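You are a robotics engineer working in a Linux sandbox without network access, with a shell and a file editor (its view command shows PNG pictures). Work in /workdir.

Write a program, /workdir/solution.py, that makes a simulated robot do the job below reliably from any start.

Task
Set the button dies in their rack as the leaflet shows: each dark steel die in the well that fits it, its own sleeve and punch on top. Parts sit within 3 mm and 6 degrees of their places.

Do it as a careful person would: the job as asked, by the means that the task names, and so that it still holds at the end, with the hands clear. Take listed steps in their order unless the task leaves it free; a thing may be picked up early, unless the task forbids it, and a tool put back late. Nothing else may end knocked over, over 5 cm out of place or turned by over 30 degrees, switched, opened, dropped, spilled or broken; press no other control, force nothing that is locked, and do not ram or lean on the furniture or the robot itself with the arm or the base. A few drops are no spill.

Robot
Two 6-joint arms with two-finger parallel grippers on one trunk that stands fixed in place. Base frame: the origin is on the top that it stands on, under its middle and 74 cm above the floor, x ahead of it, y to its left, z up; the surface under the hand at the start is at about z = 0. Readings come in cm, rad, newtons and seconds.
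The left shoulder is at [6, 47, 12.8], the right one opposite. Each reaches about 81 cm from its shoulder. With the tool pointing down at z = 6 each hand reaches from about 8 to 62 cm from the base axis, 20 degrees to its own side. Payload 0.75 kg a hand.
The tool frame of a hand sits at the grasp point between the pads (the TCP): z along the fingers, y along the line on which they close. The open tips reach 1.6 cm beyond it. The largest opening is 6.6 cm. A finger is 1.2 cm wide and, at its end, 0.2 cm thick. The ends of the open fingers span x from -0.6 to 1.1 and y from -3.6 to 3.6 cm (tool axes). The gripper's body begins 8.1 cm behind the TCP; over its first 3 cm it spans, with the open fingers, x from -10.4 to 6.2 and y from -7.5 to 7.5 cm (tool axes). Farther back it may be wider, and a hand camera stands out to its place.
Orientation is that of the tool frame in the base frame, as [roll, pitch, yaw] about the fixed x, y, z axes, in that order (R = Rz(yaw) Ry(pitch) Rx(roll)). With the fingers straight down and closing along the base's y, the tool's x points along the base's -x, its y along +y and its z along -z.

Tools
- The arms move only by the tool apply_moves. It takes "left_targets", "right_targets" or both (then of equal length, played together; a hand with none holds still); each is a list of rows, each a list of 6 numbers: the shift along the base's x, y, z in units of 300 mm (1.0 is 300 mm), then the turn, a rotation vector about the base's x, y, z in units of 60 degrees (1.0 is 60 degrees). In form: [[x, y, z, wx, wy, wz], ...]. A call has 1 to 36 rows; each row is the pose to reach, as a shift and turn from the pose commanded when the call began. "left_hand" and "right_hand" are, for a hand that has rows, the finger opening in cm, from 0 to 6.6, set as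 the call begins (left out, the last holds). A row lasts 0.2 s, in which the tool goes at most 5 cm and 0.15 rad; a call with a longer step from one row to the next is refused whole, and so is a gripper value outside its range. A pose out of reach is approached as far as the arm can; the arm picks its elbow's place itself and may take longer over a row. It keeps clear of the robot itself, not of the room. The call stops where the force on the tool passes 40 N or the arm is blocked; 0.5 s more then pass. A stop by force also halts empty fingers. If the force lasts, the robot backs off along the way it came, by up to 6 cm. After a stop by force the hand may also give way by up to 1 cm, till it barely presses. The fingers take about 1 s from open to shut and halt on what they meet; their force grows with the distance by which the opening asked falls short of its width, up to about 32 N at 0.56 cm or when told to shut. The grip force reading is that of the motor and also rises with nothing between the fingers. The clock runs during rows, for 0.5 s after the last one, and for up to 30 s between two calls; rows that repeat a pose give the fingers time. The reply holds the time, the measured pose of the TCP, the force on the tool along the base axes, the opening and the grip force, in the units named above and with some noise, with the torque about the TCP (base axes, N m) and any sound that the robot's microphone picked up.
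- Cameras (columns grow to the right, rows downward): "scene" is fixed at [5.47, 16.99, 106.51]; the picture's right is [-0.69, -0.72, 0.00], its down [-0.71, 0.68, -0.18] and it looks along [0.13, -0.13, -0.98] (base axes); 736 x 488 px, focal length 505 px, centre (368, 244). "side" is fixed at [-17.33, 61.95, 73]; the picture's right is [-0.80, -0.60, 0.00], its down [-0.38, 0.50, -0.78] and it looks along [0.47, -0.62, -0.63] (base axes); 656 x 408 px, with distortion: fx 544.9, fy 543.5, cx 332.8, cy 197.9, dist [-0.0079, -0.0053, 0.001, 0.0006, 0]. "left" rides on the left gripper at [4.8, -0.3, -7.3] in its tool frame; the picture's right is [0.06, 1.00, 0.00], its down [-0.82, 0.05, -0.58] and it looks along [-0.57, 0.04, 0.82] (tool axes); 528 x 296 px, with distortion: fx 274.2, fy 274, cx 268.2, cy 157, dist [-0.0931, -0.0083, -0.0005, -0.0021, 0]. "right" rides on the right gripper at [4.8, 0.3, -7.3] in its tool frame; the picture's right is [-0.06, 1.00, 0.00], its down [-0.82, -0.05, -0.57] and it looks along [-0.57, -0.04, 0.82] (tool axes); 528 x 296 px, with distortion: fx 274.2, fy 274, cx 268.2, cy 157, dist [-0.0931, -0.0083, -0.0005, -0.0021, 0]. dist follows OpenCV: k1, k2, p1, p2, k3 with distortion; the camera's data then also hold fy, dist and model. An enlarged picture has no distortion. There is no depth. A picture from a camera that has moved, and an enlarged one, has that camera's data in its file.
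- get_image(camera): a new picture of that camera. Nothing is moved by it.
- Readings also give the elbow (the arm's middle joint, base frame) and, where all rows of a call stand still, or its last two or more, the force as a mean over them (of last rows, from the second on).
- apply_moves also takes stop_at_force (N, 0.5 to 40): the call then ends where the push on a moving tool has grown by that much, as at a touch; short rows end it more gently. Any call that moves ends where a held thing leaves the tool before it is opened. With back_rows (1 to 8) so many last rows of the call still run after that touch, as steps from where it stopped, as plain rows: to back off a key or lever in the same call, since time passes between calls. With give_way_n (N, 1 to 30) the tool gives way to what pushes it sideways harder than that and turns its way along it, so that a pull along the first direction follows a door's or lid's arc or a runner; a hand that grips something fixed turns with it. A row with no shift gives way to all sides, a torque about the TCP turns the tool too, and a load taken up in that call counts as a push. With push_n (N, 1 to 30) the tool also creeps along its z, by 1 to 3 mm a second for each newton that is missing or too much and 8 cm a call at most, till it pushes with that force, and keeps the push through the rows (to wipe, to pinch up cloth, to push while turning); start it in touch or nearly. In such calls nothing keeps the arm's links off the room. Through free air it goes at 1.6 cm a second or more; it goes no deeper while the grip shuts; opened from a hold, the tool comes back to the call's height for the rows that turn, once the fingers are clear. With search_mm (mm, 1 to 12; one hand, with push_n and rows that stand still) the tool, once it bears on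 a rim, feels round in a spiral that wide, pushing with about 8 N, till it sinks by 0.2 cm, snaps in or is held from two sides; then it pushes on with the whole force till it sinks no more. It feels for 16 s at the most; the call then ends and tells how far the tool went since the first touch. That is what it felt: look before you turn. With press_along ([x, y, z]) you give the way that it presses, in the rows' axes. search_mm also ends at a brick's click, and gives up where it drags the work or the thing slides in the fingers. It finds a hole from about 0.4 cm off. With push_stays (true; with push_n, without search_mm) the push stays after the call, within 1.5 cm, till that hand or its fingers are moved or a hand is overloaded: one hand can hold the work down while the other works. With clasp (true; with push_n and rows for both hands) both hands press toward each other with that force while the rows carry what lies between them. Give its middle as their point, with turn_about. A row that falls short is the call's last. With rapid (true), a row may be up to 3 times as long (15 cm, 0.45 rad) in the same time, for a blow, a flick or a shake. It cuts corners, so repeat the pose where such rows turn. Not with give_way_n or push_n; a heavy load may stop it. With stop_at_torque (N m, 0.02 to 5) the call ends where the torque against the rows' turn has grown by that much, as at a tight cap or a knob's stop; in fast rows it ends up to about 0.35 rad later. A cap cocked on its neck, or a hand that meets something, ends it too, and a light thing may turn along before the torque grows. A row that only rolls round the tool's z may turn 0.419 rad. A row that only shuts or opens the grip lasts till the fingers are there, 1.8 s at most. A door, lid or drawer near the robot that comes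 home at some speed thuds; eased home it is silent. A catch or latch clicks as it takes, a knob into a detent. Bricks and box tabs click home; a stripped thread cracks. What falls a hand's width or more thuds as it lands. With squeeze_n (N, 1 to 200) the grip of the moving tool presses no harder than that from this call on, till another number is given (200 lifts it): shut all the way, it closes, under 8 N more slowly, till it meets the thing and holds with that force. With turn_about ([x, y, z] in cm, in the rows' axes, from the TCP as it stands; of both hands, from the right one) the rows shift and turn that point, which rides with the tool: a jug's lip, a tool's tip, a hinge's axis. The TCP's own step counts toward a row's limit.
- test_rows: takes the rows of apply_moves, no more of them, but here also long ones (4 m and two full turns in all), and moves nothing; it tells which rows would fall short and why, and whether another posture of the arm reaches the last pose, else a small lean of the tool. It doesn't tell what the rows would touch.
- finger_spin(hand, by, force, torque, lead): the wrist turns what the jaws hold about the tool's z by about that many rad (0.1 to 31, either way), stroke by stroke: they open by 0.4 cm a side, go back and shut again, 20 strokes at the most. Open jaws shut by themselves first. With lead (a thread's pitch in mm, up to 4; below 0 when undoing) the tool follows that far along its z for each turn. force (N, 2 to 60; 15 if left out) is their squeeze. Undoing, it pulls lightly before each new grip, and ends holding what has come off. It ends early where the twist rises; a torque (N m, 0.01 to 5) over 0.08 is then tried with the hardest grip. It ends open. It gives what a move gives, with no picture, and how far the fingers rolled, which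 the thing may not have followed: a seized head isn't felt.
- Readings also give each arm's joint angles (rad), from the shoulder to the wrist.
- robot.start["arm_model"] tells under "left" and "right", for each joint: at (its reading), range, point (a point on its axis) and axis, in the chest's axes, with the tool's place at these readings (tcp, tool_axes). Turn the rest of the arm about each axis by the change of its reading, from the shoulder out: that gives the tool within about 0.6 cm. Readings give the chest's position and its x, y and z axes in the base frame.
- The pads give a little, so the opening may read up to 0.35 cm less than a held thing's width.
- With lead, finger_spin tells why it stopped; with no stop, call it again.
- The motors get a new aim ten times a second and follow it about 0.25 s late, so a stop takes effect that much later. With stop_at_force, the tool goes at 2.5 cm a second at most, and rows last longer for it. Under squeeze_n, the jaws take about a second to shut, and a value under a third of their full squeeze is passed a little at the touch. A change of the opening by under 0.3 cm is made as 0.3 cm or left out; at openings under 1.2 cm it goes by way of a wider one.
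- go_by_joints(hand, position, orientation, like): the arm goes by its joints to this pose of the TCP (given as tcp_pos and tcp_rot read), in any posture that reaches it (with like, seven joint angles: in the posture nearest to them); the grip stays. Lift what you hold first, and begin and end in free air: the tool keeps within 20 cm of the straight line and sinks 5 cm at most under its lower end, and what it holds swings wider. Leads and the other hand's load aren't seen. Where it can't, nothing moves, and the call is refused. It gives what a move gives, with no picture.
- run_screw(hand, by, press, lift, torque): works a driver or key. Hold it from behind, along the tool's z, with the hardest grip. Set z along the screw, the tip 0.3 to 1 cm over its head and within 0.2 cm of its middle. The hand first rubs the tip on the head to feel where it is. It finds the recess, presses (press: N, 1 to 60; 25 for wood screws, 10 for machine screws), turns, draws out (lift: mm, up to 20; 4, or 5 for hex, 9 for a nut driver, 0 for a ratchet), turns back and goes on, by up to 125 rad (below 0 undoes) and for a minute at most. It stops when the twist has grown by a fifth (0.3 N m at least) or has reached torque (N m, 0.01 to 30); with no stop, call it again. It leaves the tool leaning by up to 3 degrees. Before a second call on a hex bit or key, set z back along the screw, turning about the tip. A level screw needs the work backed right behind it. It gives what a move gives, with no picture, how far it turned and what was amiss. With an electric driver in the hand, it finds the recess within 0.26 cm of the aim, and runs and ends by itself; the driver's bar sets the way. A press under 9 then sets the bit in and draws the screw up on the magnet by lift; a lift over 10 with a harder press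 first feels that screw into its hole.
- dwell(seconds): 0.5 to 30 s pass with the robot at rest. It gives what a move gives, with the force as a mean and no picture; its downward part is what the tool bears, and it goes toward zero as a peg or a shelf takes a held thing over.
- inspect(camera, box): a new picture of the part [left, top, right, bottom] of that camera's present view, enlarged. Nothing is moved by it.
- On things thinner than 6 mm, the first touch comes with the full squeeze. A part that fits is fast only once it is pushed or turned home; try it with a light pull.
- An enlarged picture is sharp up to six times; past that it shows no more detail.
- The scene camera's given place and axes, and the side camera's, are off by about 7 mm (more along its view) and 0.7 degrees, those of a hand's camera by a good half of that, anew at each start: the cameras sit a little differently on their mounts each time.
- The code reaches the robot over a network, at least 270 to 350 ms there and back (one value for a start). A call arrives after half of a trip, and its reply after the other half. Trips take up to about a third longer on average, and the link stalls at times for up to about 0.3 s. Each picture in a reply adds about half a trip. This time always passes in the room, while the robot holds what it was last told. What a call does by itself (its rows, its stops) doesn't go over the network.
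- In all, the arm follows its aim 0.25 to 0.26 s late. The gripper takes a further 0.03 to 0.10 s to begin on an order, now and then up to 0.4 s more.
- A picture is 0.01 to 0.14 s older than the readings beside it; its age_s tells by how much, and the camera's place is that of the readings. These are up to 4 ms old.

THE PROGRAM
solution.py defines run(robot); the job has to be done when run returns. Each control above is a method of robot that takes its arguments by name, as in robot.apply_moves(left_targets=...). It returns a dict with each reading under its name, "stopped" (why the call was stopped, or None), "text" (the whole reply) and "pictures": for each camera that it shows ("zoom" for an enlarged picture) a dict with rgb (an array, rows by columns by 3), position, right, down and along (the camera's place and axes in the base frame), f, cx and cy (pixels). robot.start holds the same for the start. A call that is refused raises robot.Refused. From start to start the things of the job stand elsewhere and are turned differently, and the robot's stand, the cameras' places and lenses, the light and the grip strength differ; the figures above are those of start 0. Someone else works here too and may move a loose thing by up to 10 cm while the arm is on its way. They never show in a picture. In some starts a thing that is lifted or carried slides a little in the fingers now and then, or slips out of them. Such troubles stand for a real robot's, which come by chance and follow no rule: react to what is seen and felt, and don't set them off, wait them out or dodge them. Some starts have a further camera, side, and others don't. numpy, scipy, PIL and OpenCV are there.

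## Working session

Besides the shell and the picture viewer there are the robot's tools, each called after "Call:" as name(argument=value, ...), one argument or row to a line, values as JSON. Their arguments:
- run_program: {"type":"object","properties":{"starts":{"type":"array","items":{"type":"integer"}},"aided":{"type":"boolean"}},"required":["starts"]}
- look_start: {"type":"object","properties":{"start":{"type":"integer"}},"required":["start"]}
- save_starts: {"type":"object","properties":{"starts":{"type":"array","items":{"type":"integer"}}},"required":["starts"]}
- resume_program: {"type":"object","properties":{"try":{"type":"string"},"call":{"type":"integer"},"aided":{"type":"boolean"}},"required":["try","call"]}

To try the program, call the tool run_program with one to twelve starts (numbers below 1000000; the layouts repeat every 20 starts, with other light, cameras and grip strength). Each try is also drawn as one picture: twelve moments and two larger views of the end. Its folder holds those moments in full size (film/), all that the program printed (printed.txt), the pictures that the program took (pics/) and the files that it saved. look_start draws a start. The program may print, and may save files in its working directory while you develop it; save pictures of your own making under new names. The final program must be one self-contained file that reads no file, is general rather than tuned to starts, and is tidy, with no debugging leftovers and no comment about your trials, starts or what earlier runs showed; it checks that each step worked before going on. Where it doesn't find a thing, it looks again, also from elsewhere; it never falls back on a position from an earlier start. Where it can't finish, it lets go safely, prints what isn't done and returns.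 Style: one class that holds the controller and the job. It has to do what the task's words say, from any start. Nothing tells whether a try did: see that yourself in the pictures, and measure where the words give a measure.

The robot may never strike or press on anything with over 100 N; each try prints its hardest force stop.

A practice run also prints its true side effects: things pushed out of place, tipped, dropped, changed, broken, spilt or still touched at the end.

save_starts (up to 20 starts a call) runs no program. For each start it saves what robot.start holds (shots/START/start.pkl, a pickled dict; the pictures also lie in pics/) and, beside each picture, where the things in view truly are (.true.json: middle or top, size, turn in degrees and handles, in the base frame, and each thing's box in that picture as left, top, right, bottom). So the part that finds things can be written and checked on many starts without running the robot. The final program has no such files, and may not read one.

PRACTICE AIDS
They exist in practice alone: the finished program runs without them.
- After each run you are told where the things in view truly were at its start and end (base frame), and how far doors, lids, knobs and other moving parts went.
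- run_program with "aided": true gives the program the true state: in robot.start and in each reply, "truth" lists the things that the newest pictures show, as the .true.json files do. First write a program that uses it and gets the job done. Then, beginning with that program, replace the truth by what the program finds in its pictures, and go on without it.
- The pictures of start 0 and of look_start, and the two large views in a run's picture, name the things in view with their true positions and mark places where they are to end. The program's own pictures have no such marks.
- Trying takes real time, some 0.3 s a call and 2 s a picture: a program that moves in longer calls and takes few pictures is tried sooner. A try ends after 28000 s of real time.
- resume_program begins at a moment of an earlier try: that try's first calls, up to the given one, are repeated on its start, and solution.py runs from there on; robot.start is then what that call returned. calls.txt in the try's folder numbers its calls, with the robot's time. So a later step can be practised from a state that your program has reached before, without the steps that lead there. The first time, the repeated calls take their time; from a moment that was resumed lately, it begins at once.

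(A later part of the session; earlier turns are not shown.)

```bash
cd /workdir && ls && ls dev runs && wc -l dev/*.py && cat mk.sh && cat dev/a_geo.py
```

```text
G.pkl
__pycache__
an1.py
an10.py
an11.py
an12.py
an13.py
an14.py
an2.py
an3.py
an4.py
an5.py
an6.py
an7.py
an8.py
an9.py
an9b.py
cache
cam.py
dev
exp2.py
exp_base.py
kin.py
lg.py
lib.py
mk.sh
montage.py
o0.txt
o1.txt
parts_scene.pkl
pics
rackfit.pkl
runs
shots
show.py
solution.py
start0
t1.py
t10.py
t11.py
t12.py
t13.py
t2.py
t3.py
t4.py
t5.py
t6.py
t7.py
t8.py
t9.py
v1.py
view
vis0.py
dev:
a_geo.py
b_vis.py
c_parts.py
d_survey.py
e_plan.py
f_job.py
g_run.py
r1.py
r2.py
r3.py
r4.py
r5.py
r6.py
x_exp.py
y_debug.py

runs:
002_start6
003_start13
004_start0
005_start7
006_start1
006_start2
006_start5
007_start0
007_start7
008_start0
009_start0
010_start0
011_start0
012_start20
012_start21
012_start22
012_start23
012_start24
012_start25
012_start26
012_start27
012_start28
012_start29
013_start27
013_start30
013_start31
013_start32
013_start33
013_start34
013_start35
013_start36
013_start37
013_start38
013_start39
014_start42
014_start44
014_start46
014_start47
014_start48
014_start49
014_start51
014_start52
014_start54
014_start56
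015_start30
016_start10
   91 dev/a_geo.py
  249 dev/b_vis.py
  102 dev/c_parts.py
  186 dev/d_survey.py
  218 dev/e_plan.py
  480 dev/f_job.py
    4 dev/g_run.py
   25 dev/r1.py
   28 dev/r2.py
   22 dev/r3.py
   12 dev/r4.py
   10 dev/r5.py
   12 dev/r6.py
   67 dev/x_exp.py
   57 dev/y_debug.py
 1563 total
#!/bin/bash
cd /workdir/dev
if [ "$1" = final ]; then cat [a-g]_*.py > ../solution.py; else cat [a-f]_*.py y_debug.py $1 > ../solution.py; fi
python3 -m py_compile ../solution.py && wc -l ../solution.py
"""Sets five button dies, their sleeves and their punches in the rack. Lengths are in cm."""
from contextlib import suppress
from itertools import product, takewhile
from types import SimpleNamespace as Record

import cv2
import numpy as np
from scipy.ndimage import median_filter
from scipy.optimize import linear_sum_assignment
from scipy.spatial.transform import Rotation

X, Y, Z = np.eye(3)
SIDE = {"left": 1, "right": -1}

# The arm: link lengths, and how far each joint lags behind its command through friction.
SHOULDER = np.array([6.0, 47.0, 12.8])
UPPER_ARM, ELBOW_SET, FOREARM, WRIST = np.hypot(30, 5.955), np.arctan2(5.955, 30), 30.0, 19.97
LAG = np.array([3.2, 13, 8, 2.5, 4.3, 4]) / 1000
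OPEN, TIP, PAD_X = 6.6, 1.6, 0.35
# The robot's two feet and its mast, as (foot, radius, height).
ROBOT = [(np.array([6.0, 47, 0]), 10.5, 14), (np.array([6.0, -47, 0]), 10.5, 14), (np.zeros(3), 6, 30)]

# The set.
SIZES = ("tiny", "small", "medium", "large", "giant")
KINDS = ("die", "sleeve", "punch")
RADIUS = np.array([1.3, 1.55, 1.8, 2.05, 2.3])
HEIGHT = {"die": 3.3, "sleeve": 2.4, "punch": 2.8}
MAT_TOP, RACK_TOP = 1.2, 3.4
# Over the rack's top: the foot of a seated part, and the rim that the foot passes on its way there.
SEAT = {"die": -1.2, "sleeve": 1.2, "punch": 2.25}
RIM = {"die": 0.0, "sleeve": 2.1, "punch": 3.6}
WELLS = np.array([[0.6, y, 0.0] for y in (11.4, 6.75, 1.6, -4.05, -10.2)])


def unit(v):
    return v / np.maximum(np.linalg.norm(v, axis=-1, keepdims=True), 1e-9)


def turn(vector):
    return cv2.Rodrigues(np.asarray(vector, float))[0]


def turn_of(matrix):
    return Rotation.from_matrix(matrix).as_rotvec()


def rot_y(a):
    c, s = np.cos(a), np.sin(a)
    return np.array([[c, 0, s], [0, 1, 0], [-s, 0, c]])


def rot_z(a):
    c, s = np.cos(a), np.sin(a)
    return np.array([[c, -s, 0], [s, c, 0], [0, 0, 1]])


def down(yaw=0.0, tilt=0.0):
    """Tool axes with the fingers down; a positive tilt swings them toward the camera's side."""
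    return rot_z(yaw) @ np.diag([-1.0, 1, -1]) @ rot_y(tilt)


def frame_about(axis):
    """Some axes whose z is the given one."""
    x = unit(np.cross(Y if abs(axis[1]) < 0.9 else X, axis))
    return np.column_stack([x, np.cross(axis, x), axis])


def forward(hand, q):
    s = SIDE[hand]
    base = rot_z(-s * q[0])
    fore = base @ rot_y(q[1] + q[2])
    tool = fore @ rot_z(-s * q[3]) @ rot_y(q[4]) @ rot_z(-s * q[5])
    elbow = SHOULDER * [1, s, 1] + (base @ rot_y(q[1] + ELBOW_SET))[:, 2] * UPPER_ARM
    return elbow + fore[:, 2] * FOREARM + tool[:, 2] * WRIST, tool


def inverse(hand, p, R):
    s = SIDE[hand]
    w = p - R[:, 2] * WRIST - SHOULDER * [1, s, 1]
    heading = np.arctan2(w[1], w[0])
    bend = np.arccos(np.clip((w @ w - UPPER_ARM ** 2 - FOREARM ** 2) / (2 * UPPER_ARM * FOREARM), -1, 1))
    lean = np.arctan2(np.hypot(w[0], w[1]), w[2]) - np.arctan2(FOREARM * np.sin(bend), UPPER_ARM + FOREARM * np.cos(bend))
    M = (rot_z(heading) @ rot_y(lean + bend)).T @ R
    return np.array([-s * heading, lean - ELBOW_SET, bend + ELBOW_SET, -s * np.arctan2(M[1, 2], M[0, 2]),
                     np.arccos(np.clip(M[2, 2], -1, 1)), -s * np.arctan2(M[2, 1], -M[2, 0])])


def jacobian(hand, q):
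    p, R = forward(hand, q)
    moved = [forward(hand, q + 1e-5 * e) for e in np.eye(6)]
    return np.array([np.r_[p1 - p, turn_of(R1 @ R.T)] for p1, R1 in moved]).T / 1e-5
```

```bash
cd /workdir && cat dev/b_vis.py dev/c_parts.py
```

```text
def make_view(picture):
    u, _, vt = np.linalg.svd(np.array([picture["right"], picture["down"], picture["along"]], float))
    return Record(eye=np.array(picture["position"], float), axes=u @ vt, f=picture["f"], rgb=picture["rgb"], mask=None, maps={},
                  centre=np.array([picture["cx"], picture["cy"]]) - 0.5, floor=float(0.25 * np.median(picture["rgb"]) + 3))


def stitched(pictures):
    """One view from enlarged pictures of equal scale."""
    h, w = pictures[0]["rgb"].shape[:2]
    centres = np.array([[p["cx"], p["cy"]] for p in pictures])
    corners = np.round(centres.max(0) - centres).astype(int)
    rgb = np.zeros((corners[:, 1].max() + h, corners[:, 0].max() + w, 3), np.uint8)
    for picture, (u, v) in zip(pictures, corners):
        rgb[v:v + h, u:u + w] = picture["rgb"]
    return changed(make_view(pictures[len(pictures) // 2]), rgb=rgb, centre=centres.max(0) - 0.5)


def changed(view, **changes):
    return Record(**{**vars(view), "maps": {}, **changes})


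def tones(view):
    if "tones" not in view.maps:
        view.maps["tones"] = cv2.GaussianBlur(np.log(view.rgb.astype(np.float32) + view.floor), (0, 0), 0.7)
    return view.maps["tones"]


def faint(view):
    """The contrast of an edge that just stands out from the picture's grain."""
    if "faint" not in view.maps:
        img = tones(view)[::3]
        view.maps["faint"] = float(np.clip(3 * np.median(np.linalg.norm(img[:, 2:] - img[:, :-2], axis=2)), 0.05, 0.1))
    return view.maps["faint"]


def project(view, points):
    d = (np.asarray(points, float) - view.eye) @ view.axes.T
    return d[..., :2] / np.maximum(d[..., 2:], 0.5) * view.f + view.centre


def on_plane(view, pixels, z):
    d = (np.asarray(pixels, float) - view.centre) / view.f
    ray = d @ view.axes[:2] + view.axes[2]
    return view.eye + ray * (z - view.eye[2]) / ray[..., 2:]


def cut(view, point, size):
    """The part of a view that lies within size of a point."""
    r = size * view.f / max((point - view.eye) @ view.axes[2], 1)
    limit = np.array(view.rgb.shape[1::-1])
    (u0, v0), (u1, v1) = np.clip(project(view, point) + [[-r], [r]], [[0], [8]], [limit - 8, limit]).astype(int)
    window = np.s_[v0:v1, u0:u1]
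    return changed(view, rgb=view.rgb[window], centre=view.centre - [u0, v0], mask=None if view.mask is None else view.mask[window])


def shrunk(view, point, density):
    """The view with no more than so many pixels to the cm at a point."""
    by = min(1.0, density * np.linalg.norm(point - view.eye) / view.f)
    rgb = cv2.resize(view.rgb, None, fx=by, fy=by, interpolation=cv2.INTER_AREA)
    mask = None if view.mask is None else cv2.resize(view.mask.astype(np.uint8), rgb.shape[1::-1]) > 0
    return changed(view, f=view.f * by, rgb=rgb, centre=(view.centre + 0.5) * by - 0.5, mask=mask)


def in_sight(view, points):
    """Which points lie inside the picture and not behind the fingers."""
    uv = project(view, points)
    h, w = view.rgb.shape[:2]
    ok = ((uv > 2) & (uv < [w - 3, h - 3])).all(-1) & ((points - view.eye) @ view.axes[2] > 2)
    if view.mask is not None:
        ok[ok] = ~view.mask[uv[ok, 1].astype(int), uv[ok, 0].astype(int)]
    return ok


def normals(view, points, tangents):
    uv = project(view, points)
    t = unit(project(view, points + 0.01 * tangents) - uv)
    return uv, np.stack([-t[:, 1], t[:, 0]], 1)


def probe(view, uv, n, reach):
    """Places and strengths of the picture's edges on short lines across the expected ones."""
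    k = np.arange(-reach - 1.5, reach + 1.51, 0.5)
    grid = (uv[:, None] + k[None, :, None] * n[:, None]).astype(np.float32)
    along = np.stack([n[:, 1], -n[:, 0]], 1)[:, None].astype(np.float32)
    profile = sum(cv2.remap(tones(view), grid + j * along, None, cv2.INTER_LINEAR, borderMode=cv2.BORDER_REPLICATE)
                  for j in (-1.5, 0, 1.5)) / 3
    g = np.linalg.norm(profile[:, 3:] - profile[:, :-3], axis=2)
    a, b, c = g[:, :-2], g[:, 1:-1], g[:, 2:]
    place = k[1:-4] + 0.75 + 0.25 * np.clip((a - c) / np.minimum(a - 2 * b + c, -1e-6), -1, 1)
    return place, np.where((b >= a) & (b > c), b * b / (b * b + faint(view) ** 2), 0)


def edge_maps(view, blur):
    """How near each pixel is to an edge, for eight directions."""
    if blur not in view.maps:
        gx, gy = cv2.Sobel(tones(view), -1, 1, 0) / 4, cv2.Sobel(tones(view), -1, 0, 1) / 4
        xx, xy, yy = (gx * gx).sum(2), (gx * gy).sum(2), (gy * gy).sum(2)
        maps = []
        for a in np.arange(8) * np.pi / 8:
            c, s = float(np.cos(a)), float(np.sin(a))
            across = xx * c * c + 2 * xy * c * s + yy * s * s
            beside = np.zeros((3, 3), np.uint8)
            beside[[1 + round(s), 1 - round(s)], [1 + round(c), 1 - round(c)]] = 1
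            g = np.maximum(5 * across - 4 * (xx + yy), 0) * (across >= cv2.dilate(across, beside))
            maps.append(cv2.GaussianBlur(cv2.dilate(g / (g + (0.6 * faint(view)) ** 2), np.ones((3, 3))), (0, 0), blur))
        view.maps[blur] = np.array(maps) - 0.7 * cv2.GaussianBlur(np.mean(maps, 0), (0, 0), 2 + blur)
    return view.maps[blur]


def best_shifts(view, points, tangents, reach, blur, count):
    """The shifts across the line of sight, of up to reach, that lay the model best on the picture's edges."""
    scale = view.f / np.median((points - view.eye) @ view.axes[2])
    r = int(min(reach * scale, 150)) + 1
    uv, n = normals(view, points, tangents)
    maps = edge_maps(view, blur)
    h, w = maps.shape[1:]
    total = np.zeros((2 * r + 1, 2 * r + 1), np.float32)
    bins = np.round(np.arctan2(n[:, 1], n[:, 0]) / (np.pi / 8)).astype(int) % 8
    for j, (u, v) in zip(bins.tolist(), np.round(uv).astype(int).tolist()):
        v0, v1, u0, u1 = max(v - r, 0), min(v + r + 1, h), max(u - r, 0), min(u + r + 1, w)
        if v1 > v0 and u1 > u0:
            total[v0 - v + r:v1 - v + r, u0 - u + r:u1 - u + r] += maps[j, v0:v1, u0:u1]
    peaks = np.argwhere(total == cv2.dilate(total, np.ones((9, 9))))
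    peaks = peaks[np.argsort(-total[peaks[:, 0], peaks[:, 1]])[:count]]
    return (peaks[:, ::-1] - r) @ view.axes[:2] / scale, total[peaks[:, 0], peaks[:, 1]] / len(points)


def refine(views, edges, R, t, prior, widths):
    """Moves a model's pose onto the edges in the views; prior is (R, t, information matrix)."""
    fit = Record(R=R, t=t, score=0.0, count=0, info=prior[2])
    for width in widths:
        rows = []
        for view in views:
            points, tangents = edges(view, fit.R, fit.t)
            if len(points) >= 8:
                uv, n = normals(view, points, tangents)
                d = (points - view.eye) @ view.axes.T
                m = (n @ view.axes[:2] - (n * d[:, :2]).sum(1, keepdims=True) / d[:, 2:] * view.axes[2]) * view.f / d[:, 2:]
                rows.append((np.hstack([m, np.cross(points - fit.t, m)]), *probe(view, uv, n, int(3 * width) + 2)))
        if not rows:
            fit.score = 0.0
            break
        J, place, strength = (np.vstack(r) for r in zip(*rows))
        off = np.r_[fit.t - prior[1], turn_of(fit.R @ prior[0].T)]
        step = np.zeros(6)
        for _ in range(4):
            match = strength * np.exp(-0.5 * ((place - (J @ step)[:, None]) / width) ** 2)
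            total = match.sum(1)
            weight = total / (total + 0.15) / (6 * width ** 2)
            fit.info = J.T @ (J * weight[:, None]) + prior[2]
            step = np.linalg.solve(fit.info, J.T @ (weight * (match * place).sum(1) / (total + 1e-9)) - prior[2] @ off)
        fit.t, fit.R = fit.t + step[:3], turn(step[3:]) @ fit.R
        fit.score, fit.count = match.max(1).mean(), len(J)
    return fit


def locate(view, edges, R, t, spread, reach, tries=3, start=6.0):
    """Searches for a model near a pose. spread: how far each of its six coordinates may be off."""
    prior = (R, t, np.diag(1 / np.square(spread)) if np.ndim(spread) == 1 else spread)
    points, tangents = edges(view, R, t)
    if len(points) < 8:
        return Record(R=R, t=t, score=0.0, count=0, info=prior[2])
    widths = [w for w in (8, 6, 4.5, 3, 2, 1.5, 1, 1) if w <= start]
    shifts = best_shifts(view, points, tangents, reach, min(start / 2, 3.0), tries)[0] if reach else [np.zeros(3)]
    return max((refine([view], edges, R, t + s, prior, widths) for s in shifts), key=lambda fit: fit.score)


def support(view, edges, fit):
    """The share and the length of a fitted outline that the picture bears out, counting each picture edge once."""
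    points, tangents = edges(view, fit.R, fit.t)
    if len(points) < 8:
        return 0.0, 0.0
    uv, n = normals(view, points, tangents)
    place, strength = probe(view, uv, n, 4)
    scale = view.f / ((fit.t - view.eye) @ view.axes[2])
    apart = uv[:, None] - uv
    across = (apart * n[:, None]).sum(2) ** 2
    weight = 0.35 / np.exp(-across / 4 - ((apart ** 2).sum(2) - across) / (0.2 * scale) ** 2).sum(1)
    return weight @ (strength * np.exp(-0.5 * place ** 2)).max(1) / weight.sum(), weight.sum()


def line(a, b, step):
    a, b = np.array(a, float), np.array(b, float)
    n = max(2, int(np.linalg.norm(b - a) / step))
    return a + (np.arange(n)[:, None] + 0.5) / n * (b - a), np.tile(unit(b - a), (n, 1))


def circle(centre, radius, n=40):
    a = np.arange(n) * 2 * np.pi / n
    return centre + radius * np.stack([np.cos(a), np.sin(a), 0 * a], 1), np.stack([-np.sin(a), np.cos(a), 0 * a], 1)


def rectangle(x0, x1, y, z):
    corners = [[x0, -y, z], [x0, y, z], [x1, y, z], [x1, -y, z]]
    return [line(corners[k - 1], corners[k], 0.45) for k in range(4)]


def joined(pieces):
    return np.vstack([p[0] for p in pieces]), np.vstack([p[1] for p in pieces])


def finger_edges(width):
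    """The outline of the finger ends, in tool axes, as the hand's camera sees it."""
    pieces = []
    for s in (-1, 1):
        y = width / 2
        pieces += [line([0.88, s * y, TIP], [-0.13, s * y, TIP], 0.08),
                   line([-0.13, s * y, TIP], [-1.15, s * (y + 0.273), -1.4], 0.12),
                   line([0.88, s * (y + 0.15), TIP], [1.28, s * (y + 1.03), -0.4], 0.1)]
    return joined(pieces)


def fit_fingers(views):
    """How far the fingers lie from where a hand camera's views, given in tool axes, should have them."""
    def edges(view, R, t):
        points, tangents = finger_edges(view.width)
        seen = in_sight(view, points @ R.T + t)
        return points[seen] @ R.T + t, tangents[seen] @ R.T
    spread, along = np.repeat([0.4, 0.003], 3), views[-1].axes[2]
    fit = max((locate(views[-1], edges, np.eye(3), along * d, spread, 1.2) for d in (-0.5, 0, 0.5)), key=lambda fit: fit.score)
    return refine(views, edges, fit.R, fit.t, (np.eye(3), np.zeros(3), np.diag(spread ** -2)), (3, 2, 1.5, 1))


def finger_mask(view, p, R, width):
    mask = np.zeros(view.rgb.shape[:2], np.uint8)
    blade = [[0.88, 0.15, TIP], [0.88, 0, TIP], [-0.13, 0, TIP], [-2.2, 0.55, -4.5], [-3, 3, -4.5], [1.7, 2, -2.6]]
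    root = [[-3.2, 0.6, -7], [-2.2, 0.55, -4.5], [1.2, 0.4, -3], [1.2, 4.2, -3], [-3, 5, -7]]
    for s in (-1, 1):
        for corners in (blade, root):
            uv = project(view, ((np.array(corners) + Y * width / 2) * [1, s, 1]) @ R.T + p)
            cv2.fillConvexPoly(mask, cv2.convexHull(np.round(uv).astype(np.int32)), 1)
    return cv2.dilate(mask, np.ones((7, 7))) > 0


RACK_EDGES = joined([circle(w - Z * z, r + extra, 36) for w, r in zip(WELLS, RADIUS)
                     for extra, z in ((0.2, 0), (0.05, 0.19), (0.05, 1.23))]
                    + rectangle(-3.83, -2.4, 14.02, 0.02) + rectangle(-4, 4, 14.2, -0.16) + rectangle(-4.28, 4.28, 14.4, -1.5))


def under_rack_top(points, eye):
    """Which points, in the rack's axes, its wooden block hides from the eye."""
    hidden = np.zeros(len(points), bool)
    for z, extra, edge in ((-0.19, 0.0, 0.1), (0.0, 0.13, -0.25)):
        q = points + (eye - points) * ((z - points[:, 2]) / (eye[2] - points[:, 2]))[:, None]
        in_well = (np.linalg.norm(q[:, None, :2] - WELLS[:, :2], axis=2) < RADIUS + extra).any(1)
        hidden |= (points[:, 2] < z - 0.02) & (np.abs(q[:, :2]) < [4 + edge, 14.2 + edge]).all(1) & ~in_well
    return hidden


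# The shapes, with radii given as insets from the size's RADIUS and heights over the foot.
RIMS = {"die": [(0.105, 0), (0.01, 0.1), (0.01, 2.33), (0.065, 2.4), (0.505, 2.4), (0.505, 3.19), (0.605, 3.3)],
        "sleeve": [(0.065, 0), (0.012, 0.07), (0.025, 1.2), (0.012, 2.33), (0.065, 2.4),
                   (0.355, 0), (0.475, 0.125), (0.475, 2.275), (0.355, 2.4)],
        "punch": [(0.61, 0), (0.505, 0.1), (0.205, 1.35), (0.35, 2.8)]}
WALLS = {"die": [(0.01, 0.1, 2.33), (0.505, 2.4, 3.19)], "sleeve": [(0.012, 0.07, 2.33)],
         "punch": [(0.505, 0.1, 1.35), (0.205, 1.35, 2.6)]}
SOLIDS = {"die": [(0.03, 9, 0.11, 2.32), (0.12, 9, 0.01, 2.39), (0.525, 9, 2.39, 3.18), (0.62, 9, 3.1, 3.29)],
          "sleeve": [(0.04, 0.46, 0.125, 2.275), (0.08, 0.34, 0.01, 2.39)],
          "punch": [(0.62, 9, 0.01, 0.2), (0.525, 9, 0.11, 1.4), (0.225, 9, 1.36, 2.55), (0.37, 9, 2.5, 2.79)]}


def part_hides(part, points, eye, grow=0.0):
    """Which points, in the part's axes about its middle, it hides from the eye."""
    if part.kind == "rack":
        return under_rack_top(points, eye)
    hidden = np.zeros(len(points), bool)
    ray, r = eye - points, RADIUS[part.size]
    rise = np.where(np.abs(ray[:, 2]) < 1e-6, 1e-6, ray[:, 2])
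    closest = -(points[:, :2] * ray[:, :2]).sum(1) / np.maximum((ray[:, :2] ** 2).sum(1), 1e-9)
    for outer, inner, low, high in SOLIDS[part.kind]:
        a, b = np.sort(np.clip((np.array([[low - grow], [high + grow]]) - HEIGHT[part.kind] / 2 - points[:, 2]) / rise, 0, 1), 0)
        first, last, least = (np.linalg.norm(points[:, :2] + ray[:, :2] * s[:, None], axis=1) for s in (a, b, np.clip(closest, a, b)))
        hidden |= (b > a) & (least < r - outer + grow) & (np.maximum(first, last) > r - inner - grow)
    return hidden


def part_outline(part, eye):
    """The rims and the sides of a part, in its axes about its middle, as seen from the eye."""
    r, half = RADIUS[part.size], HEIGHT[part.kind] / 2
    pieces = [circle(Z * (z - half), r - inset, int(16 * (r + 1 - inset))) for inset, z in RIMS[part.kind]]
    for inset, low, high in WALLS[part.kind]:
        for s in (-1, 1):
            a = np.arctan2(eye[1], eye[0]) + s * np.arccos(min((r - inset) / max(np.hypot(*eye[:2]), 1e-6), 1))
            side = (r - inset) * np.array([np.cos(a), np.sin(a), 0])
            pieces.append(line(side + Z * (low - half), side + Z * (high - half), 0.2))
    points, tangents = joined(pieces)
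    seen = ~part_hides(part, points, eye)
    return points[seen], tangents[seen]


def unhidden(view, points, tangents, others):
    """Leaves out the edges that lie off the picture or behind other parts."""
    seen = in_sight(view, points)
    for other in others:
        seen &= ~part_hides(other, (points - other.t) @ other.R, (view.eye - other.t) @ other.R, 0.1)
    return points[seen], tangents[seen]


def part_edges(part, others=()):
    def edges(view, R, t):
        points, tangents = part_outline(part, (view.eye - t) @ R)
        return unhidden(view, points @ R.T + t, tangents @ R.T, others)
    return edges


def seat_of(rack, part, height=None):
    """The middle of a part in its seat, or the point at a height over its well."""
    return rack.t + rack.R @ (WELLS[part.size] + Z * (SEAT[part.kind] + HEIGHT[part.kind] / 2 if height is None else height))


def rack_edges(seated=(), others=()):
    """The edges of the rack and of the parts that sit in it."""
    outlines = {}

    def outline(eye):
        middles = [seat_of(Record(R=np.eye(3), t=np.zeros(3)), part) for part in seated]
        pieces = [part_outline(part, eye - middle) for part, middle in zip(seated, middles)]
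        points, tangents = joined([RACK_EDGES] + [(p + middle, t) for (p, t), middle in zip(pieces, middles)])
        seen = ~under_rack_top(points, eye)
        for part, middle in zip(seated, middles):
            seen &= ~part_hides(part, points - middle, eye - middle)
        return points[seen], tangents[seen]

    def edges(view, R, t):
        eye = (view.eye - t) @ R
        key = tuple(np.round(eye * 20 / eye[2]))
        if key not in outlines:
            outlines[key] = outline(eye)
        points, tangents = outlines[key]
        return unhidden(view, points @ R.T + t, tangents @ R.T, others)
    return edges


def tilt_of(R):
    return np.arccos(np.clip(R[2, 2], -1, 1))


def stands(R):
    """Whether a part stands on its foot or on its head."""
    return abs(R[2, 2]) > 0.995


def levelled(R):
    return np.diag([1, np.sign(R[2, 2]), np.sign(R[2, 2])]) if stands(R) else R


def drop_to_rest(part, R):
    """How far the part's middle is over its lowest point."""
    return max((RADIUS[part.size] - inset) * np.sin(tilt_of(R)) - (z - HEIGHT[part.kind] / 2) * R[2, 2] for inset, z in RIMS[part.kind])
```

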